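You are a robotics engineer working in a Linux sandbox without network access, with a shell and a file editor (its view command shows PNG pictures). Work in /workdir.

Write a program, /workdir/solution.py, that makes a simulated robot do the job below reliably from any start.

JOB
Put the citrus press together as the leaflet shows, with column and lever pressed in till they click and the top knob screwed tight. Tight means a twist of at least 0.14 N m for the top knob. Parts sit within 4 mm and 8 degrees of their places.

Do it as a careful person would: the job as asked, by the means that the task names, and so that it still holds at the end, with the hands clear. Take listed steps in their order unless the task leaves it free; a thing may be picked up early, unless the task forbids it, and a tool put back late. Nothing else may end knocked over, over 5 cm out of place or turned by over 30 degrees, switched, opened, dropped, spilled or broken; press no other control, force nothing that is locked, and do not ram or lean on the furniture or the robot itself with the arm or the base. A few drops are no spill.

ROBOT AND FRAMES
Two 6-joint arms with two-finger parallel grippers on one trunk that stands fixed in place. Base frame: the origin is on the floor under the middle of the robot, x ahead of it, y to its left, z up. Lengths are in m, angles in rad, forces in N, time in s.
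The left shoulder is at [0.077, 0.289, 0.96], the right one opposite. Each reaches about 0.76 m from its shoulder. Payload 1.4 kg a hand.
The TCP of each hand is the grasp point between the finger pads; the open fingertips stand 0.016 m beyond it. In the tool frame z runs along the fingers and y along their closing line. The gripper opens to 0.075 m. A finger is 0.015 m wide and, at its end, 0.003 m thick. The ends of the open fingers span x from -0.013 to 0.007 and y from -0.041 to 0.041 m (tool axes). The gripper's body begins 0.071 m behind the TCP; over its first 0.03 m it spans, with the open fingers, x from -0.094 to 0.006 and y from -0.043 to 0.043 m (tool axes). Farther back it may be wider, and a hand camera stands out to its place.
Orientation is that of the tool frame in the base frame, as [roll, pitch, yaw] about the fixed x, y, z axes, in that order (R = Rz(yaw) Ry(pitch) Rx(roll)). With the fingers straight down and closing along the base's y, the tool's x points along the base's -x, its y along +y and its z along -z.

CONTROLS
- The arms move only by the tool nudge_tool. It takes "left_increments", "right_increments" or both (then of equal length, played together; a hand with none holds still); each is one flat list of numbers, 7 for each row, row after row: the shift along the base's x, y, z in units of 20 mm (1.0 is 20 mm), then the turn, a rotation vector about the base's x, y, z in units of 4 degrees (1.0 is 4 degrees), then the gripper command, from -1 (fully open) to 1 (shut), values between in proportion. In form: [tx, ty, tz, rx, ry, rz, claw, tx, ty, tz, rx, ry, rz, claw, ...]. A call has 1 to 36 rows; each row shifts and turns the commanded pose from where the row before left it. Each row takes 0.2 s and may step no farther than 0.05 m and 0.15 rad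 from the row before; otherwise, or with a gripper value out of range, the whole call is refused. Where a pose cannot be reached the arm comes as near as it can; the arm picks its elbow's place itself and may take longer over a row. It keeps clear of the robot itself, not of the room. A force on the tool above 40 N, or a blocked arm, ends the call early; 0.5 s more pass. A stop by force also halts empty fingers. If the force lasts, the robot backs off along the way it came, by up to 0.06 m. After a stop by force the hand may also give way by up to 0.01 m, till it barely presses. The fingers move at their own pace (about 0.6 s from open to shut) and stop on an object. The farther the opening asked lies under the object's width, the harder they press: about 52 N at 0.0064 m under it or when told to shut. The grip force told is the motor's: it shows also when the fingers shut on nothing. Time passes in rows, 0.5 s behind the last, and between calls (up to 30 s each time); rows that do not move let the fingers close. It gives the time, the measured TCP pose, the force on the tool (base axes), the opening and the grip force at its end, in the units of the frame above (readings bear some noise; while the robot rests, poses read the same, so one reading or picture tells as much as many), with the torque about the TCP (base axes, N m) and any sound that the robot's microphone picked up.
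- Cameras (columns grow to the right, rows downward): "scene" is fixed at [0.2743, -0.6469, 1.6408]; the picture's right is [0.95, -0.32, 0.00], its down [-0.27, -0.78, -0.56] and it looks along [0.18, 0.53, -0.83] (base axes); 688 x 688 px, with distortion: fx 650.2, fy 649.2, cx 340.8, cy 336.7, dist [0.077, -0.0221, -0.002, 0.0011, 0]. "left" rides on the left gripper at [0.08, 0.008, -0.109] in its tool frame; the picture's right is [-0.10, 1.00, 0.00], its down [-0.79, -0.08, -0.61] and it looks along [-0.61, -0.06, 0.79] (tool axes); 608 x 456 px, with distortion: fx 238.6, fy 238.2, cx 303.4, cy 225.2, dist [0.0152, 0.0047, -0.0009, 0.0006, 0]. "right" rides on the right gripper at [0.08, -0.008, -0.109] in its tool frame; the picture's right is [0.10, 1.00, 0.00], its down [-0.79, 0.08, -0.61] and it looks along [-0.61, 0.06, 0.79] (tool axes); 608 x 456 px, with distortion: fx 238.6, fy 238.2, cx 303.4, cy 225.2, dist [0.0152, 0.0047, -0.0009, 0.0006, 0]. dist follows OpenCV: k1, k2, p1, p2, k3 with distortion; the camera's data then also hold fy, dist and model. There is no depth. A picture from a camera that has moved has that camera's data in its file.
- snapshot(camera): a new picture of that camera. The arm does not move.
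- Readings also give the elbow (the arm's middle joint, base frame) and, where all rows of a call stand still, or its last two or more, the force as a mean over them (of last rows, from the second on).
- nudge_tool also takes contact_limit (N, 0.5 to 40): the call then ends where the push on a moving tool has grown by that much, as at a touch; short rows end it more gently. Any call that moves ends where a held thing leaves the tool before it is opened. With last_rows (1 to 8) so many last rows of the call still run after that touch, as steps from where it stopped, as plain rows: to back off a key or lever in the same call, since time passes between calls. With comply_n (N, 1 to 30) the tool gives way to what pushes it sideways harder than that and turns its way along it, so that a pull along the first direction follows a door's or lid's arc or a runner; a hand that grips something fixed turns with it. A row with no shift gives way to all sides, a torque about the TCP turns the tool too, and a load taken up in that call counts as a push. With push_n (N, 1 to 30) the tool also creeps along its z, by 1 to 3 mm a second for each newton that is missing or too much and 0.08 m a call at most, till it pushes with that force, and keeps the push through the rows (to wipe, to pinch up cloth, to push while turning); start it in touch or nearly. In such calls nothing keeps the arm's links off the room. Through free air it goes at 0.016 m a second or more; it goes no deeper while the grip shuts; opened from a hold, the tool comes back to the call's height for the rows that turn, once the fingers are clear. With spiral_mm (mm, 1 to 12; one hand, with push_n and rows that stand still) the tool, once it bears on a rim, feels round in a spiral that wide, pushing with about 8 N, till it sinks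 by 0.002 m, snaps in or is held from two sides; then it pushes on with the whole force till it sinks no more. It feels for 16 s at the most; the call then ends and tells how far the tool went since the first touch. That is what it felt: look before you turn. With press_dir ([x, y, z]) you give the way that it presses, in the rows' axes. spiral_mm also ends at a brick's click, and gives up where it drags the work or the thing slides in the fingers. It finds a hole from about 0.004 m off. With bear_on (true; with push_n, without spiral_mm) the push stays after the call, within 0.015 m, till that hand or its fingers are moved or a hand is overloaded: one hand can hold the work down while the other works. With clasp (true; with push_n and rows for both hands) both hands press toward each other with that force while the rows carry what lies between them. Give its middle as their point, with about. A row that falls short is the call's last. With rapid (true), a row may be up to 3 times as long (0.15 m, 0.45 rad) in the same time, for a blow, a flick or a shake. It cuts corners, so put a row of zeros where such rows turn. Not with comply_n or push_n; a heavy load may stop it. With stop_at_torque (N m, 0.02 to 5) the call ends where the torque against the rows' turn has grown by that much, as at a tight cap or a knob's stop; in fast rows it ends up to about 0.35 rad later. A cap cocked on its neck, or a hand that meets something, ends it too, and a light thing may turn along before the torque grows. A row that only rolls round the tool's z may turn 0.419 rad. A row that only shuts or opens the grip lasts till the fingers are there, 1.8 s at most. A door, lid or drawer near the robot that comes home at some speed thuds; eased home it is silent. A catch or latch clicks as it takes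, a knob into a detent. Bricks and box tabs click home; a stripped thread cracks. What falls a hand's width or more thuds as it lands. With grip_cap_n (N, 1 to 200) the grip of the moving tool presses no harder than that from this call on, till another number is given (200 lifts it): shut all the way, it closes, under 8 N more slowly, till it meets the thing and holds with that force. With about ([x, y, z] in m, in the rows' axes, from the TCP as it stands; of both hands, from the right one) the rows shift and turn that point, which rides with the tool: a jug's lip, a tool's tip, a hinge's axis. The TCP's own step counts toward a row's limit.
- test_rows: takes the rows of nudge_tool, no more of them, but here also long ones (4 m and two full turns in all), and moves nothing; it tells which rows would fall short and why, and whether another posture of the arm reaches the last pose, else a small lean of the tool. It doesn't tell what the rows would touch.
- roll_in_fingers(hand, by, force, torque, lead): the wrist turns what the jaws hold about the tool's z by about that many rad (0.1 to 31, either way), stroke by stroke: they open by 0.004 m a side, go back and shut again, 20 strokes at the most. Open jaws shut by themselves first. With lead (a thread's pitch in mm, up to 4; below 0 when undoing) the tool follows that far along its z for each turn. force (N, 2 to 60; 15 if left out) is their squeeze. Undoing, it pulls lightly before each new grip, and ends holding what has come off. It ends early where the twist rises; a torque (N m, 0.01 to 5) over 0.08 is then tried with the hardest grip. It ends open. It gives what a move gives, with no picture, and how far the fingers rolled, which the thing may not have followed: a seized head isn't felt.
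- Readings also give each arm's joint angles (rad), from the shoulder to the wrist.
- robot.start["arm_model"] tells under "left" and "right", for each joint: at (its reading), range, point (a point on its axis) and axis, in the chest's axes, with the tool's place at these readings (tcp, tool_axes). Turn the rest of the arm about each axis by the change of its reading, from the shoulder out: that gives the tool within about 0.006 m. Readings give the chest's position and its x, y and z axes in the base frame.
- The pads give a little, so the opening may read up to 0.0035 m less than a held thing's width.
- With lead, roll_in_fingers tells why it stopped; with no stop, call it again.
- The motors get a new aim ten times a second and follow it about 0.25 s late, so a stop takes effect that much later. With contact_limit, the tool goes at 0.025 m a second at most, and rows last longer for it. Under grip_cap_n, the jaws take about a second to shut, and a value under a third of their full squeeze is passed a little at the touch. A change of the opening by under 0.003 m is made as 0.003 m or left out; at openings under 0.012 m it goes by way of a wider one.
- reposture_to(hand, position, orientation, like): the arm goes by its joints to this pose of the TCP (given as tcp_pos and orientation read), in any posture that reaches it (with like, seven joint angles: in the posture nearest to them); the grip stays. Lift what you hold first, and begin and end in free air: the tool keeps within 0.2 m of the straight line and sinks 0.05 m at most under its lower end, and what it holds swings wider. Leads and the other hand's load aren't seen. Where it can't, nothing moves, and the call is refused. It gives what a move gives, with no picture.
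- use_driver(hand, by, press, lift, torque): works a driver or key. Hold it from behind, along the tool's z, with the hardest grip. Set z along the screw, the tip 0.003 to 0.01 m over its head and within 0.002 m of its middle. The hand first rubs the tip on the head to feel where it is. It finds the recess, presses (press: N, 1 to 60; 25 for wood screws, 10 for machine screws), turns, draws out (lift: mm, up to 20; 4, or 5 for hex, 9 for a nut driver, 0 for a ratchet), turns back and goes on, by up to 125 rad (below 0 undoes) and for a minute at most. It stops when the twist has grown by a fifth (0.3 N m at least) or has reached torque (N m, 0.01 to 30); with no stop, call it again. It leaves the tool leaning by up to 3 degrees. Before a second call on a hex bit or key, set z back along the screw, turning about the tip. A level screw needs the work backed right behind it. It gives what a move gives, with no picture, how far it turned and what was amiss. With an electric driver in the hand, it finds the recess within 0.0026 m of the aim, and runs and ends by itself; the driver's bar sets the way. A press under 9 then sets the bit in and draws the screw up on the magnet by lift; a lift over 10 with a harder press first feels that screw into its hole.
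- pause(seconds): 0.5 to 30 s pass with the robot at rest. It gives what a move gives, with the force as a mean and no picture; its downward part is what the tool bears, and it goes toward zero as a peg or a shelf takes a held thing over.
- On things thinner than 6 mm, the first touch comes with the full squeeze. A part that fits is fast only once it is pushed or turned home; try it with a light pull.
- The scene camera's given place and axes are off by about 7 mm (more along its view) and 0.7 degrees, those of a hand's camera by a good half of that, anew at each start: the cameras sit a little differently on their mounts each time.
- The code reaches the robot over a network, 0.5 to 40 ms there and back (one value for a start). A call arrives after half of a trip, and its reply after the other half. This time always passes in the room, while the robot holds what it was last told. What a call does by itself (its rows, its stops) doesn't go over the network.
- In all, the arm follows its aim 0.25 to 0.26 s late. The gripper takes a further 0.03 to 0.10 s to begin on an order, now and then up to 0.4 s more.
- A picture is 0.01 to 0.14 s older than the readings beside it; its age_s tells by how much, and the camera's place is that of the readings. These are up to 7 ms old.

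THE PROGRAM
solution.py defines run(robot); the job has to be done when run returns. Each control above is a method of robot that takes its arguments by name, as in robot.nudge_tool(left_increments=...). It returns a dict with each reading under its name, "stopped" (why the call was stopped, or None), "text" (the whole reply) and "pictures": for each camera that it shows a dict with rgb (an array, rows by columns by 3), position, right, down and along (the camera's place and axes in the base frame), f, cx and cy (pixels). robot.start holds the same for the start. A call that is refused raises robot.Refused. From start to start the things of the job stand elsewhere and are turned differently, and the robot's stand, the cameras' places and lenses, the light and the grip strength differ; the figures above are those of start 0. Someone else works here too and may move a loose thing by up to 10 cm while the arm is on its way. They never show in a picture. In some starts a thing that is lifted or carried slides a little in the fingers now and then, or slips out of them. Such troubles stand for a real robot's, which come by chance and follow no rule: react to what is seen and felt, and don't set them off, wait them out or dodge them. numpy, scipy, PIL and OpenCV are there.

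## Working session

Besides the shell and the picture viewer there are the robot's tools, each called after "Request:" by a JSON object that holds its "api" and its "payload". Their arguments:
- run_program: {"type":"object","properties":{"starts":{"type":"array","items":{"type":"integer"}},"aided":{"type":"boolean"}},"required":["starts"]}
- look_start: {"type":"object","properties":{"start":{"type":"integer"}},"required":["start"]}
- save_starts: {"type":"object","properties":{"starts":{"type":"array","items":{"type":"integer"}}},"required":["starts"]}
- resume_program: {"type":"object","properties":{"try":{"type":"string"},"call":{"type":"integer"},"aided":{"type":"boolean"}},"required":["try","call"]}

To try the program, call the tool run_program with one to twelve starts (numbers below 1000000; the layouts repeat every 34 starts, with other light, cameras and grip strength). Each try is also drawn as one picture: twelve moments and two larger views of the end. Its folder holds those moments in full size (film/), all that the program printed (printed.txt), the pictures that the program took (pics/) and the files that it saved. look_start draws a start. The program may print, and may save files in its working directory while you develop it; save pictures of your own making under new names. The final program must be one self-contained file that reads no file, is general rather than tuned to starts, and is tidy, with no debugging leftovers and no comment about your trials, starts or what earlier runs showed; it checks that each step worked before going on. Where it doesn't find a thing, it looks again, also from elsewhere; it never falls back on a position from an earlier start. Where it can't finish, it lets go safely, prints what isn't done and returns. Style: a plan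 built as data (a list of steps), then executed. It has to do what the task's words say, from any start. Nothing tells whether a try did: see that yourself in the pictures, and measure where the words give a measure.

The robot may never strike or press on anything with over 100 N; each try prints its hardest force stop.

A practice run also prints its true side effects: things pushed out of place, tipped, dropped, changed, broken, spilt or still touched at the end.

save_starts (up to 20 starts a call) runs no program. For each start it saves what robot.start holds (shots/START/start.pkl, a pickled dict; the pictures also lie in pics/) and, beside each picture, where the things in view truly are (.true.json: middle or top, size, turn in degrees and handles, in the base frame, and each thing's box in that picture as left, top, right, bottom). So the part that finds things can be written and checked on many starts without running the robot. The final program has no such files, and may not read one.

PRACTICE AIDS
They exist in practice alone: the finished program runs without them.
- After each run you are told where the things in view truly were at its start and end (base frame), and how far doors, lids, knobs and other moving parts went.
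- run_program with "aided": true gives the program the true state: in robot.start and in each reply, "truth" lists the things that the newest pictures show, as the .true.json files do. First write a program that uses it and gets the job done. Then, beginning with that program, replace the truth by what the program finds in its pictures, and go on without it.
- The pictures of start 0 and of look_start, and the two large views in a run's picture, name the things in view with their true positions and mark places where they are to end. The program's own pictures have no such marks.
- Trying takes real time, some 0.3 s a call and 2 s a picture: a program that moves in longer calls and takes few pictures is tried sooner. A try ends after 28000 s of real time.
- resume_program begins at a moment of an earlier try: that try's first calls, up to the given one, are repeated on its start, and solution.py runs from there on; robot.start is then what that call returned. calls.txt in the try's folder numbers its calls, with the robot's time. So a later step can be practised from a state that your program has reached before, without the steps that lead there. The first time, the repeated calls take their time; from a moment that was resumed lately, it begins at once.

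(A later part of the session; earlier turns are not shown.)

```bash
cd /workdir; cat src/k_fitter.py
```

```text
# ---------------------------------------------------------------- mounting

@dataclass
class Handle:
    """Where a standing part is pinched to press it in: a height on it, the point of the tool that goes there, the opening."""
    height: float
    point: tuple
    opening: float


@dataclass
class Step:
    """A part goes onto its host. It meets the host `entry` above its seat, is brought in `rise` above it and comes to rest at
    `rest` before it is pressed in by its handle or screwed down."""
    part: str
    host: str
    entry: float
    rise: float
    rest: float = 0.0
    grip: float = 200
    handle: Handle = None
    screwed: bool = False


class Fitter:
    def __init__(self, rig):
        self.rig, self.belief, self.hands, self.finder = rig, rig.belief, Hands(rig), Finder(rig)
        self.area, self.clicks_before, self.tried = None, 0, []

    def stand_back(self):
        """Put back what is still held, and get both hands clear."""
        rig, hands = self.rig, self.hands
        with suppress(Snag):
            if hands.holds():
                hands.set_down(hands.origin)
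        for hand in HANDS:
            with suppress(Snag):
                if not (hands.holds() and hands.held.hand == hand):
                    hands.free(hand)
                    rig.park(hand)

    def carry_out(self, action, step):
        """Do one entry of the plan, and after a snag take stock and try anew."""
        self.tried, snagged = [], False
        for _ in range(ATTEMPTS):
            try:
                if snagged:
                    self.take_stock(step)
                return action(self, step)
            except Snag as snag:
                print(f"{step.part}: {snag}")
                log('SNAG',snag)
                snagged = True
        raise Snag(f"the {step.part} gives too much trouble")

    def survey(self, _):
        """Find all things, and learn how the arms' readings are off."""
        self.finder.search()
        for hand in HANDS:
            self.finder.calibrate(hand)
        self.area = cv2.convexHull(np.vstack([carry(self.belief.pose(step.part), PARTS[step.part].hull)[:, :2]
                                              for step in (BASE, *STEPS)]).astype(np.float32))[:, 0]

    def bring_near(self, step):
        """Move a part to a free spot if those that go on before it would cut it off."""
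        coming = [(PARTS[before.part], self.seat(before)) for before in STEPS[:STEPS.index(step)]]

        def ways():
            return Ways(self.belief, step.part, self.seat(step), step.rise, self.area, self.hands.held, self.tried, coming)

        self.finder.search()
        leg = not self.hands.held and ways().gets_cut_off() and ways().best(direct=False)
        if leg:
            self.tried.append(leg)
            self.hands.take(step.part, leg, step.grip)
        if self.hands.held:
            leg = ways().best(direct=False)
            self.hands.set_down(leg.goal if leg else self.hands.origin)

    def fit(self, step):
        """Mount a part and make it fast."""
        self.get_bearings(step)
        if self.hands.held or not self.seated(step):
            self.mount(step)
        if step.handle and not self.clicked():
            self.press_home(step)
        if step.screwed:
            self.screw(step)
        self.belief.hand_over(step.part, step.host)

    def get_bearings(self, step):
        """Find anew whatever is no longer seen where it was."""
        rig, belief, finder = self.rig, self.belief, self.finder
        rig.look("scene")
        if rig.missed["base"] > 1:
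            finder.find_base(finder.tour([], ()))
        if not self.hands.held:
            finder.search()
            for name in belief.parts(None):
                if rig.missed[name] > 1 and name != "base" and not (name == step.part and self.seated(step)):
                    spot = carry(belief.pose(name), PARTS[name].mesh.centre)
                    log('doubted',name)
                    belief.forget(name)
                    finder.search(finder.close_ups(spot))

    def take_stock(self, step):
        """After a snag: get the hands free and find out where the part has got to."""
        rig, hands, belief, name = self.rig, self.hands, self.belief, step.part
        for hand in HANDS:
            rig.anchor(hand)
        if hands.holds():
            return rig.park(other_hand(hands.held.hand))
        last = belief.pose(name) if name in belief.local else None
        if hands.held:
            hands.give_up()
        for hand in HANDS:
            hands.free(hand)
        if last is None or self.area is None:
            return
        seat = self.seat(step)
        belief.forget(name)
        on_host = np.linalg.norm(last[:2, 3] - seat[:2, 3]) < 0.02
        views = self.finder.close_ups(carry(seat, PARTS[name].mesh.centre) if on_host else
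                                      np.r_[carry(last, PARTS[name].mesh.centre)[:2], TABLE_TOP + 0.02])
        heights = np.arange(step.rest, min(last[2, 3] - seat[2, 3], step.entry) + 0.012, 0.012)
        if not (on_host and self.finder.find_among(name, [last] + [raised(seat, height) for height in heights], views)):
            self.finder.search(views)

    def seat(self, step):
        """The pose that the part is to have, reckoned from its host."""
        host, base = PARTS[step.host], self.belief.pose("base")
        if self.belief.carrier.get(step.host) is None:
            return base @ PARTS[step.part].seat
        frame = min(self.belief.pose(step.host) @ host.alike @ inv(host.seat), key=lambda T: gap(T, base)[1])
        if host.turns > 4:
            frame = pose(self.belief.pose(step.host)[:3, 3], base[:3, :3]) @ inv(host.seat)
        return frame @ PARTS[step.part].seat

    def off_seat(self, step):
        seat, lies = self.seat(step), self.belief.pose(step.part)
        return min((twist_between(seat, T) for T in lies @ PARTS[step.part].alike), key=lambda twist: twist[3:] @ twist[3:])

    def seated(self, step):
        off = self.off_seat(step)
        return np.linalg.norm(off[:2]) < 0.0035 and -0.004 < off[2] < step.rest + 0.0035 and np.linalg.norm(off[3:]) < 7 * DEG

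    def next_leg(self, step, daring):
        held = self.hands.held
        ways = Ways(self.belief, step.part, self.seat(step), step.rise, self.area, held, self.tried, daring=daring)
        unfit = held and (held.skew or sum(leg is held for leg in self.tried) > 2)
        return (unfit and ways.best(direct=False)) or ways.best()

    def mount(self, step):
        """Take the part and bring it to its seat, by way of the table if no one grasp will do."""
        rig, hands = self.rig, self.hands
        for _ in range(8):
            off = self.off_seat(step)
            if hands.held and np.linalg.norm(off[:2]) < 0.015 and off[2] < step.rise - 0.005:
                rig.slide(hands.held.hand, raised(rig.tool(hands.held.hand), step.rise - off[2]), 0.007)
            leg = self.next_leg(step, 0) or self.next_leg(step, 1)
            if not (leg or hands.held):
                raise Snag(f"no way to bring the {step.part} to its seat")
            self.tried.append(hands.held or leg)
            if not hands.held:
                hands.take(step.part, leg, step.grip)
            elif leg and leg.final:
                return self.insert(step, leg)
            else:
                hands.set_down(leg.goal if leg else hands.origin)
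        raise Snag(f"no grasp brings the {step.part} to its seat")

    def insert(self, step, leg):
        rig, hands, belief, hand, name = self.rig, self.hands, self.belief, leg.hand, step.part
        turn, helper = inv(self.seat(step)) @ leg.goal, other_hand(hand)

        def at(height):
            return hands.tool_for(raised(self.seat(step) @ turn, height))

        def height():
            return self.off_seat(step)[2]

        def sunk_to(level, pushes, guided=False):
            for force, stir in pushes:
                if rig.opening(hand) > 1.03 * pinched + 0.0005:
                    raise Snag(f"the {name} is being prised out of the fingers")
                if height() < level:
                    break
                if guided:
                    belief.unsettle(hand, spread_of(1, 0.4))
                    belief.pin(name, step.host, at(height()) @ belief.local[name], spread_of((0.6, 0.6, 50), 2))
                rig.trim(hand, -self.off_seat(step)[:3] * (1, 1, 0))
                rig.press(hand, at(height() - 0.001), force, stir, 2 + int(stir / 0.00025))
                self.trace(step, level)
            return height() < level

        hands.reach(hand, at(step.rise))
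        hands.look_at_held()
        rig.slide(hand, at(step.entry + 0.008))
        self.clicks_before, watched, pinched = rig.clicks, False, rig.opening(hand)
        for attempt in range(4):
            hands.look_at_held([step.host])
            belief.unsettle(hand, spread_of(1.2, 0.5))
            if watched:
                rig.look(helper, [name, step.host])
            watched = hands.watch(helper, carry(self.seat(step), (0, 0, step.entry + 0.005)), hand, watched) or watched
            rig.look(helper if watched else "scene", [name, step.host])
            if rig.missed["base"] > 1:
                raise Snag("the base is not where it was")
            rig.settle(hand, at(step.entry + 0.003), point=belief.local[name][:3, 3])
            rig.slide(hand, at(step.entry - 0.001), 0.002)
            self.trace(step, step.entry - 0.001)
            if sunk_to(max(step.entry - 0.006, step.rest + 0.002), FEELING):
                break
            rig.slide(hand, at(step.entry + 0.008))
        else:
            raise Snag(f"the {name} does not go in")
        for level in np.arange(step.rest, height() - 0.002, 0.025)[::-1]:
            rig.slide(hand, at(level), 0.007)
            self.trace(step, level)
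            if not sunk_to(level + 0.008, UNJAMMING, step.host == "column"):
                raise Snag(f"the {name} jams")
        rig.press(hand, at(step.rest), 4)
        self.trace(step, 0)
        if step.screwed:
            self.start_thread(hand, at(step.rest))
        elif step.handle:
            self.bear_down(hand, 21, 0.003)
        hands.let_go()
        hands.withdraw(hand)
        belief.loosen(name, spread_of((2, 2, 3), 1.3))
        rig.look(hand, [name])
        if watched:
            rig.look(helper, [name])
        self.trace(step, 0)
        if not self.seated(step) or rig.missed[name] > 1:
            raise Snag(f"the {name} is not on its seat")

    def trace(self, step, level):
        pass

    def clicked(self):
        return self.rig.clicks > self.clicks_before

    def bear_down(self, hand, most, give):
        """Push down harder and harder till a click is heard, the part slides in the fingers or the arm is strained too far."""
        rig, goal = self.rig, self.rig.tool(hand)
        for force in np.arange(9, min(most, 0.36 / rig.strain(hand, rig.joints(hand))), 3.7):
            if self.clicked() or rig.tool(hand)[2, 3] < goal[2, 3] - give - 0.002:
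                break
            rig.jab(hand, goal, force)
            log('jab',force,tw(goal,rig.tool(hand)),self.clicked())

    def press_home(self, step):
        """Pinch a part that stands loose in its socket from above, and press it in."""
        rig, hands, belief, name, handle = self.rig, self.hands, self.belief, step.part, step.handle
        spot, options = carry(belief.pose(name), (0, 0, handle.height)), []
        for hand in HANDS:
            room = rig.room(hand, alone=True)
            for tilt, turn in itertools.product(np.arange(10, 91, 5) * DEG, np.arange(-90, 91, 15) * DEG):
                axes = aimed(np.arctan2(*(spot - SHOULDER[hand])[1::-1]) + turn, tilt)
                tool = pose(spot - axes @ handle.point, axes)
                q = room.arm.joints(np.array([tool, raised(tool, 0.03)]))
                if leeway(q).min() > 0.2 and room.clearance(q, handle.opening, True).min() > 0.001:
                    options.append((rig.strain(hand, q[0]) * rig.chance.uniform(1, 1.2) + 0.001 * abs(turn), hand, tool))
        if not options:
            raise Snag(f"no way to press the {name} in")
        _, hand, tool = min(options, key=lambda option: option[0])
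        grasp = inv(belief.pose(name)) @ tool
        rig.park(other_hand(hand))
        rig.jaws(hand, handle.opening, 200)
        hands.enter(hand, belief.pose(name) @ grasp, [name])
        rig.settle(hand, belief.pose(name) @ grasp, 0.001, tries=4)
        rig.jaws(hand, 0.0)
        self.bear_down(hand, 48, 0.007)
        rig.jaws(hand, handle.opening)
        hands.withdraw(hand)
        rig.look(hand, [name])
        if not self.clicked():
            raise Snag(f"the {name} does not click")

    def start_thread(self, hand, tool):
        """Turn the held knob onto its thread as far as the arm can."""
        rig, name = self.rig, self.hands.name
        axis, room = pose(self.belief.pose(name)[:3, 3]), rig.room(hand, [name])
        q = room.arm.joints(np.array([axis @ rot_z(-k * 6 * DEG) @ inv(axis) @ tool for k in range(1, 9)]))
        able = leeway(q) > 0.15
        able[able] = room.clearance(q[able], rig.opening(hand) + PICK_GAP) > 0.008
        if able[0]:
            rig.follow(hand, q[np.cumprod(able) > 0])

    def screw(self, step):
        """Run the knob down with a light grip that slips when it is home, then twist it tight with a firm one."""
        rig, hands, belief, name = self.rig, self.hands, self.belief, step.part
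        sweep = widest_sweep(belief, name, self.seat(step))
        if sweep is None:
            raise Snag(f"no way to turn the {name}")
        hand, span, wide = sweep.hand, sweep.first - sweep.last, jaw_gap(sweep.width, PICK_GAP)
        middle = sweep.first - span / 2

        def at(angle):
            return sweep.tool(belief.pose(name)[:3, 3], angle)

        def swing(end):
            start = middle + wrap(heading(rig.tool(hand) @ inv(sweep.grasp)) - middle)
            angles = np.linspace(start, end, 40)
            q = belief.arms[hand].joints(np.array([at(angle) for angle in angles]))
            way = np.r_[0, np.cumsum(np.nan_to_num(abs(np.diff(q, axis=0)).max(1)))]
            angles = np.interp(way[-1] * eased(1 + int(way[-1] / 0.12)), way, angles)
            return rig.follow(hand, belief.arms[hand].joints(np.array([at(angle) for angle in angles])))

        def regrip(end):
            rig.jaws(hand, wide, 200)
            ended = swing(end)
            if ended:
                raise Snag(ended)

        def height():
            belief.loosen(name, spread_of((0.1, 0.1, 1.5), 0.1))
            rig.look(hand, [name])
            return self.off_seat(step)[2]

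        def twisted_tight():
            start = middle + min(span / 2, 25 * DEG)
            swing(start)
            swing(start - 3 * DEG)
            idle = max(rig.twisting(hand), 0.05)
            rig.jaws(hand, 0.0, 40)
            for angle in start - np.arange(4 * DEG, min(span, 42 * DEG), 1.2 * DEG):
                if swing(angle) or rig.twisting(hand) > idle + TIGHT:
                    break
            tight = rig.twisting(hand) > idle + TIGHT
            log('tight',tight,idle,rig.twisting(hand),(start-angle)/DEG)
            regrip(middle)
            return tight

        rig.park(other_hand(hand))
        rig.jaws(hand, wide, 200)
        hands.enter(hand, at(middle), [name])
        for _ in range(14):
            rig.settle(hand, at(middle), 0.0015, 0.002, tries=2)
            to_go = height() / PITCH * 2 * np.pi
            log('to go',to_go)
            if to_go < 4 and twisted_tight():
                return hands.withdraw(hand)
            swing(sweep.first)
            strokes = int(np.clip(to_go / span + 1, 1, 9 / span + 1))
            for stroke in range(strokes):
                rig.jaws(hand, 0.0, 12)
                if swing(sweep.last) or stroke == strokes - 1:
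                    break
                regrip(sweep.first)
            rig.jaws(hand, wide, 200)
            rig.look(hand, [name])
            regrip(middle)
        raise Snag(f"the {name} does not get tight")


PITCH, TIGHT, ATTEMPTS = 1.25 * MM, 0.28, 8
FEELING = [(2, 0), (3, 0), (3, 0.001), (3, 0.0015), (4, 0.002), (4, 0.0035), (6, 0.002)]
UNJAMMING = [(5, 0), (7, 0.002), (10, 0.003)]

BASE = Step("base", "table", 0.0, 0.0)
STEPS = [
    Step("column", "base", 0.027, 0.045, rest=0.001, handle=Handle(0.211, (0.003, 0, 0.012), 0.022)),
    Step("cup", "base", 0.003, 0.03, grip=20),
    Step("spacer", "column", 0.177, 0.2),
    Step("ring arm", "column", 0.137, 0.16),
    Step("funnel", "ring arm", 0.022, 0.045, grip=30),
    Step("strainer", "funnel", 0.012, 0.04, grip=25),
    Step("spring", "column", 0.11, 0.133, grip=20),
    Step("head", "column", 0.062, 0.085),
    Step("buffer", "column", 0.017, 0.04, grip=20),
    Step("knob", "column", 0.012, 0.025, rest=0.008, screwed=True),
    Step("lever", "head", 0.0206, 0.035, rest=0.001, handle=Handle(0.108, (-0.003, 0, 0.004), 0.04)),
]
PLAN = [(Fitter.survey, BASE), *((Fitter.bring_near, step) for step in STEPS[1:]), *((Fitter.fit, step) for step in STEPS)]


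def run(robot):
    fitter, left = Fitter(Rig(robot)), list(PLAN)
    try:
        while left:
            fitter.carry_out(*left[0])
            left.pop(0)
    except Snag as snag:
        print(f"Stopped: {snag}. Not done: {', '.join(step.part for action, step in left if action is Fitter.fit)}.")
    fitter.stand_back()
```

```bash
cd /workdir; cat src/f_belief.py src/i_finder.py
```

```text
# ---------------------------------------------------------------- what the robot believes

class ArmModel:
    """Where the tool truly is for given joint readings: joint offsets, sag, and offsets of shoulder and tool."""

    OFFSET, SAG, FOOT, TOOL, WANDER = (slice(6 * k, 6 * k + 6) for k in range(5))
    EXPECTED = np.r_[np.zeros(6), 0, 0.001, 0.0006, 0.007, 0.007, 0, np.zeros(18)]
    DOUBT = np.r_[np.array([1, 1.2, 1.2, 3, 2.5, 3]) * DEG, 1e-6, 0.001, 0.001, 0.003, 0.004, 1e-6,
                  np.array([7, 7, 7]) * MM, np.array([0.5, 0.5, 0.5]) * DEG,
                  np.array([1, 1, 1]) * MM, np.array([0.25, 0.25, 0.25]) * DEG,
                  np.array([0.6, 0.6, 0.6]) * MM, np.array([0.16, 0.16, 0.16]) * DEG]

    def __init__(self, hand):
        self.hand, self.errors, self.q = hand, self.EXPECTED.copy(), None
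        self.mass = self.load = 0.0
        self.wobble = 0.5

    def ends(self):
        foot = shift(*SHOULDER[self.hand])
        return nudged(foot, self.errors[self.FOOT]) @ inv(foot), nudged(np.eye(4), self.errors[self.TOOL] + self.errors[self.WANDER])

    def bent(self, q):
        return self.errors[self.OFFSET] + self.errors[self.SAG] * holding_torques(self.hand, q, self.load)

    def tool(self, q):
        foot, tip = self.ends()
        return foot @ forward(self.hand, q + self.bent(q)) @ tip

    def joints(self, tool):
        foot, tip = self.ends()
        q = backward(self.hand, inv(foot) @ tool @ inv(tip))
        return q - self.bent(q - self.errors[self.OFFSET])

    def slopes(self):
        """How the tool's twist depends on the errors, in the present posture."""
        tool, joints = self.tool(self.q), jacobian(self.hand, self.q + self.bent(self.q))
        axes = np.kron(np.eye(2), tool[:3, :3])
        return np.hstack([joints, joints * holding_torques(self.hand, self.q, self.load),
                          lever_arm(tool[:3, 3] - SHOULDER[self.hand]), axes, axes])


def resting_doubt(name, place, turn):
    """The doubt of a thing that lies on the table; the lever rocks on its thick end."""
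    return spread_of((place, place, 1.0), (2, 2, turn)) if name == "lever" else spread_of((place, place, 0.15), (0.1, 0.1, turn))


class Belief:
    """One Kalman filter over the arms' errors and the poses of cameras and parts, each relative to what carries it."""

    def __init__(self):
        self.arms = {hand: ArmModel(hand) for hand in HANDS}
        self.index = {hand: slice(30 * k, 30 * k + 30) for k, hand in enumerate(HANDS)}
        names = ["left camera", "right camera", "scene camera", *PARTS]
        self.index.update({name: slice(60 + 6 * k, 66 + 6 * k) for k, name in enumerate(names)})
        self.doubt = np.diag(np.r_[ArmModel.DOUBT, ArmModel.DOUBT, np.ones(6 * len(names))] ** 2)
        self.local, self.carrier = {}, {}

    def put(self, name, local, doubt, carrier=None):
        at = self.index[name]
        self.doubt[at], self.doubt[:, at] = 0, 0
        self.doubt[at, at] = doubt
        self.local[name], self.carrier[name] = local, carrier

    def forget(self, name):
        self.local.pop(name, None)
        self.carrier.pop(name, None)

    def loosen(self, name, doubt):
        """Admit that the thing may have shifted; the doubt is given in the base's axes."""
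        axes = np.kron(np.eye(2), self.pose(self.carrier[name])[:3, :3])
        self.doubt[self.index[name], self.index[name]] += axes.T @ doubt @ axes

    def unsettle(self, hand, doubt):
        """Admit that the tool may be farther off its readings in this posture than it is on the whole."""
        at = np.arange(len(self.doubt))[self.index[hand]][ArmModel.WANDER]
        self.doubt[np.ix_(at, at)] += doubt

    def parts(self, carrier="any"):
        return [name for name in self.local if name in PARTS and carrier in ("any", self.carrier[name])]

    def pose(self, name):
        if name is None:
            return np.eye(4)
        if name in HANDS:
            return self.arms[name].tool(self.arms[name].q)
        return self.pose(self.carrier[name]) @ self.local[name]

    def slopes(self, name, point):
        """How the twist of the thing about the point depends on the filter's state."""
        out = np.zeros((6, len(self.doubt)))
        while name is not None:
            own = (self.arms[name].slopes() if name in HANDS else
                   np.kron(np.eye(2), self.pose(self.carrier[name])[:3, :3]))
            out[:, self.index[name]] = lever_arm(point - self.pose(name)[:3, 3]) @ own
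            name = self.carrier.get(name)
        return out

    def between(self, name, other, point=None):
        """Slopes and doubt of the thing's twist as seen from the other."""
        point = self.pose(name)[:3, 3] if point is None else point
        slopes = self.slopes(name, point) - self.slopes(other, point)
        return slopes, slopes @ self.doubt @ slopes.T + spread_of(0.01, 0.002)

    def hand_over(self, name, carrier):
        """From now on the thing rides on the carrier (None: the table)."""
        slopes, _ = self.between(name, carrier)
        change = np.eye(len(self.doubt))
        change[self.index[name]] = np.kron(np.eye(2), self.pose(carrier)[:3, :3].T) @ slopes
        self.doubt = change @ self.doubt @ change.T
        self.local[name], self.carrier[name] = inv(self.pose(carrier)) @ self.pose(name), carrier

    def moved(self, hand, q):
        arm = self.arms[hand]
        kept = 1.0 if arm.q is None else np.exp(-np.linalg.norm(q - arm.q) / 1.2)
        at = np.arange(len(self.doubt))[self.index[hand]][arm.WANDER]
        self.doubt[at] *= kept
        self.doubt[:, at] *= kept
        self.doubt[at, at] += (1 - kept ** 2) * arm.DOUBT[arm.WANDER] ** 2
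        arm.errors[arm.WANDER] *= kept
        arm.q = q

    def learn(self, slopes, doubt, twist, left):
        """Take in that a twist of the given doubt has turned out as told, with so much doubt left."""
        gain = self.doubt @ slopes.T @ np.linalg.inv(doubt)
        self.doubt = self.doubt - gain @ (doubt - left) @ gain.T
        self.doubt = (self.doubt + self.doubt.T) / 2
        step = gain @ twist
        for hand, arm in self.arms.items():
            arm.errors += step[self.index[hand]]
        for name in self.local:
            self.local[name] = nudged(self.local[name], step[self.index[name]])

    def pin(self, name, other, T, noise):
        """Take in that the thing stands at T, in the base frame, to within the noise."""
        slopes, doubt = self.between(name, other)
        gain = doubt @ np.linalg.inv(doubt + noise)
        self.learn(slopes, doubt, gain @ twist_between(self.pose(name), T), doubt - gain @ doubt)

    def in_fingers(self, name, shifts, turns):
        """A doubt of a held part that is given about the TCP and in the tool's axes."""
        tool = self.pose(self.carrier[name])
        change = lever_arm(self.pose(name)[:3, 3] - tool[:3, 3]) @ np.kron(np.eye(2), tool[:3, :3])
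        return change @ spread_of(shifts, turns) @ change.T

    def slid(self, name, way):
        """The doubt of a held part that may have slid so many mm between the pads."""
        wobble = self.arms[self.carrier[name]].wobble * np.sqrt(way / 6)
        return self.in_fingers(name, (way, 0.1, way), (wobble, way / 0.6, wobble))

    def sight(self, view, name, need=0.33):
        """Fit one part in a picture and, if it is there, learn from it. It may have slid in the fingers or on the table."""
        part, camera, held = PARTS[name], view.camera + " camera", self.carrier[name] == view.camera
        view.pose = self.pose(camera)
        covers = [(PARTS[other].mesh, self.pose(other)) for other in self.parts() if other != name]
        slopes, doubt = self.between(name, camera)
        fit = Fit(view, part.mesh, self.pose(name), doubt, covers)
        if fit.seen > 40 and (held or (self.carrier[name] is None and fit.support < 0.7 * part.crisp)):
            slack = self.slid(name, 6) if held else resting_doubt(name, 9, 7)
            slid = Fit(view, part.mesh, self.pose(name), doubt + slack, covers)
            gain = -0.03 if fit.surprise > 4 else 0.07 if held else 0.18
            if slid.seen > 40 and slid.support > max(0.75 * part.crisp, fit.support + gain):
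                self.loosen(name, slack)
                fit, (slopes, doubt) = slid, self.between(name, camera)
        fit.good = fit.support > need and fit.surprise < 5.5
        if fit.good:
            self.learn(slopes, doubt, fit.twist, fit.left)
        return fit


# ---------------------------------------------------------------- finding things

SURVEY = [("left", (0.34, 0.27)), ("left", (0.58, 0.22)), ("left", (0.58, -0.05)), ("left", (0.34, 0.0)),
          ("right", (0.34, -0.22)), ("right", (0.58, -0.25)), ("right", (0.58, -0.52)), ("right", (0.34, -0.5))]
COLUMN_BODY = 0.204
SEARCHED = np.array([(0.1, -0.8), (0.95, 0.46)])


class Volume:
    """The colours that some pictures show at each point of a grid over the table, leaving out the things that are known."""

    def __init__(self, views, known, cell, height):
        self.cell, self.border = cell, 30
        self.low = np.r_[SEARCHED[0] - self.border * cell, TABLE_TOP + cell / 2]
        self.shape = np.r_[np.ceil(np.ptp(SEARCHED, axis=0) / cell) + 2 * self.border, np.ceil(height / cell)].astype(int)
        cells = np.indices(self.shape[:2] - 2 * self.border).reshape(2, -1).T + self.border
        self.feet, self.spots = cells @ (self.shape[1] * self.shape[2], self.shape[2]), self.low[:2] + cells * cell
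        self.tints, weights = np.zeros((self.shape.prod(), 6), np.float32), np.zeros(self.shape.prod(), np.float32)
        least = np.ones_like(weights)
        for view in views:
            clear = view.clear_of(known)
            for layer in range(self.shape[2]):
                points = np.c_[self.spots, np.full(len(cells), self.low[2] + layer * cell)]
                shown = np.flatnonzero(view.shows(points))
                u, v = view.cells(view.project(points[shown]))
                shown, tints = shown[clear[v, u]], view.tints[v, u][clear[v, u]] * view.TINT
                at, weight = self.feet[shown] + layer, np.minimum(view.focal[0] * MM / view.depth(points[shown]), 0.9) ** 2
                self.tints[at] += weight[:, None] * tints
                weights[at] += weight
                least[at] = np.minimum(least[at], tints[:, NOT_WOOD])
        wood = (self.tints[:, NOT_WOOD] < 0.3 * weights).reshape(self.shape)[..., 0]
        self.tints /= weights[:, None] + 0.015
        self.filled = (self.tints[:, NOT_WOOD] + np.where(weights > 0, least, 0.5)) / 2
        patches, count = ndimage.label(ndimage.binary_opening(wood, iterations=2))
        self.table = np.zeros(wood.shape, np.uint8)
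        if count:
            sizes = np.bincount(patches[patches > 0])
            top = np.argwhere((sizes > 0.1 * sizes.max())[patches])
            cv2.fillConvexPoly(self.table, cv2.convexHull(top[:, ::-1].astype(np.int32)), 1)

    def offsets(self, points):
        cells = np.round(points / self.cell - (0, 0, 0.5)).astype(int)
        return np.clip(cells, (-self.border, -self.border, 0), (self.border, self.border, self.shape[2] - 1)) @ (
            self.shape[1] * self.shape[2], self.shape[2], 1)

    def candidates(self, part, rest, count):
        """The poses at which the part's colours are there and the space around it is empty, best first."""
        chance, found, half = np.random.default_rng(0), [], self.shape[2] * self.cell / 2
        tinted = ndimage.maximum_filter(self.tints[:, part.tint].reshape(self.shape).max(2), 7)
        tinted *= part.name in ("base", "leaflet") or self.table
        hopeful = np.flatnonzero(tinted.ravel()[self.feet // self.shape[2]] > 0.35)
        rest = shift(*-carry(rest, part.mesh.centre)[:2]) @ rest
        inside, outside = (chance.permutation(points[abs(carry(rest, points)[:, 2] - half) < half + slack])[:140]
                           for points, slack in ((part.hull, 0.002), (part.halo, 0)))
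        turns = part.turns if abs(rest[2, 2]) > 0.99 else 1
        for yaw in np.arange(*part.headings / turns - (0, 0.01), np.clip(0.011 / part.mesh.radius, 0.08, 0.4)):
            T = rot_z(yaw) @ rest
            within, without, tints = self.offsets(carry(T, inside)), self.offsets(carry(T, outside)), part.tints(inside)
            likely = hopeful[self.tints[self.feet[hopeful, None] + within[:16], tints[:16]].mean(1) > 0.3]
            feet = self.feet[likely, None]
            score = self.tints[feet + within, tints].mean(1) - self.filled[feet + without].mean(1)
            found += [(score[k], shift(*self.spots[likely[k]], TABLE_TOP) @ T) for k in np.argsort(-score)[:300]]
        chosen = []
        for score, T in sorted(found, key=lambda one: -one[0]):
            if len(chosen) == count or score < 0.05:
                break
            if all(np.linalg.norm(carry(T, part.mesh.centre) - carry(kept, part.mesh.centre)) > max(0.025, 0.3 * part.mesh.radius)
                   or (abs(part.alike @ inv(kept)[None] @ T - np.eye(4))[:, :3, :3].max((1, 2)).min() > 0.7) for kept in chosen):
                chosen.append(T)
        return chosen


def nearer_first(spot):
    return sorted(HANDS, key=lambda hand: np.linalg.norm(SHOULDER[hand] - spot))


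def level(fit):
    return nudged(fit.expected, fit.twist * (1, 1, 0, 0, 0, 1))


class Finder:
    def __init__(self, rig):
        self.rig, self.belief, self.eyes, self.met = rig, rig.belief, [], set()

    def look_over(self, hand, spot, distances):
        """A picture of a spot from well above it, and from elsewhere than before; None if there is no such place."""
        rig, target = self.rig, np.r_[spot, TABLE_TOP + 0.02][:3]
        rig.park(other_hand(hand))
        q, rays, aside = rig.viewpoints(hand, target, distances)
        new = np.min([np.linalg.norm(target + rays - eye, axis=1) for eye in self.eyes] + [np.full(len(q), 0.12)], 0)
        score = 2 * np.minimum(unit(rays)[:, 2], 0.9) + 8 * new - 0.5 * aside - 0.15 * np.linalg.norm(q - rig.joints(hand), axis=1)
        if not rig.travel_to_best(hand, q, score):
            return None
        self.eyes.append(self.belief.pose(hand + " camera")[:3, 3])
        return rig.picture(hand)

    def tour(self, stops, distances):
        """A picture of the whole scene, and one of each spot by the hand that is named with it."""
        for hand in HANDS:
            self.rig.park(hand)
        views = [self.rig.picture("scene")] + [self.look_over(hand, spot, distances) for hand, spot in stops]
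        return [view for view in views if view is not None and view.tints is not None]

    def close_ups(self, spot):
        near, far = nearer_first(spot)
        return self.tour([(far, spot), (near, spot), (near, spot)], (0.24, 0.3, 0.36))

    def missing(self):
        return [name for name in PARTS if name not in self.belief.local]

    def search(self, views=()):
        """Look till nothing is missing: in the given pictures first, then all over the table, from new places each time."""
        for attempt in range(not views, 4):
            if not self.missing():
                return
            views = self.tour(SURVEY, (0.34, 0.4) if attempt < 2 else (0.27, 0.34)) if attempt else views
            if "base" in self.missing():
                self.find_base(views)
            if "leaflet" in self.missing() and "base" in self.belief.local:
                self.find(["leaflet"], views, cell=0.008, height=0.03)
            if "base" in self.belief.local:
                self.find([name for name in self.missing() if name != "leaflet"], views)
        if self.missing():
            raise Snag("not found: " + ", ".join(self.missing()))

    def revisit(self, views):
        """Go through earlier pictures, with the belief's arm put back to where each was taken."""
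        for view in views:
            now = self.rig.joints(view.camera) if view.camera in HANDS else None
            if now is not None:
                self.belief.moved(view.camera, view.posture)
            view.pose = self.belief.pose(view.camera + " camera")
            yield view
            view.pose = self.belief.pose(view.camera + " camera")
            if now is not None:
                self.belief.moved(view.camera, now)

    def known(self):
        return [(PARTS[name].mesh, self.belief.pose(name)) for name in self.belief.parts()]

    @staticmethod
    def clearest(part, T, views):
        def size(view):
            points = carry(T, part.hull)
            return view.shows(points).mean() ** 2 * min(view.focal[0] * MM / max(view.depth(points.mean(0)), 0.05), 1.0)

        return sorted(views, key=size, reverse=True)[:4]

    def checked(self, part, T, views, on_table=True):
        """A candidate laid onto the edges of the pictures that show it best: how well it fits (1 as usual), and its better pose."""
        supports, phases, place = [], part.phases, max(4, 0.1 * part.mesh.radius / MM)
        for view in self.clearest(part, T, views):
            doubt = resting_doubt(part.name, place, 6) + spread_of(1.5, 0.3) if on_table else spread_of((2, 2, 5), (3, 3, 5))
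            fit = max((Fit(view, part.mesh, T @ phase, doubt, self.known()) for phase in phases), key=lambda fit: fit.support)
            if fit.seen > 25:
                supports.append(fit.support / part.crisp)
                if supports[-1] > 0.6:
                    T, phases = level(fit) if on_table else fit.pose, phases[:1]
            if len(supports) == 2 and max(supports) < 0.5:
                break
        return (np.mean(sorted(supports)[-3:]) if len(supports) > 1 else 0.0), T

    def propped(self, part, T, views):
        """Like checked, for a candidate that may lean on something."""
        doubt, T = spread_of((6, 6, 7), (9, 9, 7)), raised(T, 0.005)
        for view in self.clearest(part, T, views):
            fit = Fit(view, part.mesh, T, doubt, self.known())
            if fit.seen > 25 and fit.support > 0.65 * part.crisp:
                T, doubt = fit.pose, fit.left + spread_of(2.5, 3)
        rating, T = self.checked(part, T, views, False)
        return (rating - 0.12) * (carry(T, part.hull)[:, 2].min() > TABLE_TOP - 0.004), T

    def rated(self, part, volume, views, count):
        """Ratings and poses for a part. One that was met before may have fallen over since, or onto something."""
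        fallen = part.name in self.met
        guesses = [T for rest in (part.falls if fallen else [part.rest]) for T in volume.candidates(part, rest, count)]
        options = sorted((self.checked(part, T, views) for T in guesses), key=lambda option: -option[0])
        if fallen and options and options[0][0] < 0.92:
            options += [self.propped(part, T, views) for _, T in options[:5]]
        return options

    def overlaps(self, part, T):
        points = carry(T, part.hull)
        return any((PARTS[name].solid.distance(carry(inv(self.belief.pose(name)), points)) < 0).mean() > 0.04
                   or (part.solid.distance(carry(inv(T) @ self.belief.pose(name), PARTS[name].hull)) < 0).mean() > 0.04
                   for name in self.belief.parts())

    def find(self, names, views, cell=0.005, height=0.065):
        """Take those of the named things into the belief that the pictures show, the clearest first."""
        found, before = [], None
        while len(found) not in (before, len(names)):
            volume, before = Volume(list(self.revisit(views)), self.known(), cell, height), len(found)
            many = len(names) - before > 3 and not found
            options = [(*option, name) for name in names if name not in found
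                       for option in self.rated(PARTS[name], volume, views, 6 if many else 8)]
            del volume
            for rating, T, name in sorted(options, key=lambda option: -option[0]):
                if rating > (0.85 if many else 0.68) and name not in found and not self.overlaps(PARTS[name], T):
                    self.admit(name, T)
                    found.append(name)
        for view in self.revisit(views):
            self.rig.study(view, only=found)
        if "column" in found:
            self.turn_stud_right(views)

    def admit(self, name, T):
        part = PARTS[name]
        doubt = resting_doubt(name, 5, 4) if part.lies_flat(T) else spread_of(4, 4)
        doubt[3:, 3:] += np.outer(T[:3, 2], T[:3, 2]) * (len(part.phases) > 1) * (90 * DEG) ** 2
        self.belief.put(name, T, doubt)
        self.rig.missed[name] = 0
        self.met.add(name)

    def find_among(self, name, poses, views):
        """Take a part into the belief if the pictures show it near one of the poses; tells whether they do."""
        views = list(self.revisit(views))
        rating, T = max((self.checked(PARTS[name], T, views, False) for T in poses), key=lambda option: option[0])
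        if rating > 0.72:
            self.belief.put(name, T, spread_of(3, 3))
            for view in self.revisit(views):
                self.rig.study(view, [name], only=[name])
        return rating > 0.72

    def turn_stud_right(self, views):
        """The column's ends look much alike; the stud's is the one where the middle reaches beyond the flanks."""
        for tip in carry(self.belief.pose("column"), np.outer((0, COLUMN_BODY), UP)):
            view = self.look_over(nearer_first(tip)[0], tip, (0.22, 0.27, 0.33))
            if view is not None and view.tints is not None:
                self.rig.study(view, ["column"])
                views = [*views, view]
        T, votes, weights = self.belief.pose("column"), np.zeros(2), np.zeros(2)
        for view, end in itertools.product(list(self.revisit(views)), (0, 1)):
            axis = carry(T, np.outer(end * COLUMN_BODY + (2 * end - 1) * np.arange(-8, 23) * MM, UP))
            aside = 0.008 * unit(np.cross(T[:3, 2], axis[8] - view.pose[:3, 3]))
            lines = np.array([axis, axis + aside, axis - aside])
            if view.shows(lines).all():
                middle, *flanks = (view.tints[v, u, NOT_WOOD].sum() * view.TINT for u, v in map(view.cells, view.project(lines)))
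                weight = (np.linalg.norm(np.diff(view.project(lines[1:, 8]), axis=0)) * np.linalg.norm(
                    np.diff(view.project(axis[[0, -1]]), axis=0))) ** 2
                votes[end] += weight * (middle - np.mean(flanks))
                weights[end] += weight
        beyond = (votes + 3e3 * 3.5) / (weights + 3e3)
        log('stud',beyond,weights)
        if beyond[0] > beyond[1]:
            self.belief.put("column", T @ shift(z=COLUMN_BODY) @ rot_x(np.pi), resting_doubt("column", 5, 1))
            for view in self.revisit(views):
                self.rig.study(view, only=["column"])

    def find_base(self, views):
        """The base is found in one picture alone; by it the cameras of all the others are set right."""
        part, options = PARTS["base"], []
        for view in self.revisit(views):
            for T in Volume([view], [], 0.008, 0.05).candidates(part, part.rest, 3):
                fit = Fit(view, part.mesh, T, spread_of((14, 14, 6), (2, 2, 12)))
                options.append((fit.support * min(fit.seen, 150), fit.support, level(fit), view))
        _, support, T, first = max(options, key=lambda option: option[0], default=(0, 0, None, None))
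        if support > 0.55:
            self.belief.put("base", T, resting_doubt("base", 30, 6))
            self.rig.missed["base"] = 0
            for view in self.revisit([first] + [view for view in views if view is not first]):
                self.belief.sight(view, "base", 0.5)

    def calibrate(self, hand):
        """Look at the base from two quite different postures, to learn how this arm's readings are off."""
        rig, centre = self.rig, carry(self.belief.pose("base"), PARTS["base"].mesh.centre)
        rig.park(other_hand(hand))
        for liking in (-1, 1):
            q, rays, aside = rig.viewpoints(hand, centre, (0.28, 0.34))
            score = (liking * np.linalg.norm(q - rig.joints(hand), axis=1) - 0.3 * aside - 3 * np.maximum(0.6 - unit(rays)[:, 2], 0)
                     - 9 * (self.belief.arms[hand].tool(q)[:, 2, 3] < TABLE_TOP + 0.12))
            if rig.travel_to_best(hand, q, score):
                rig.look(hand)
```

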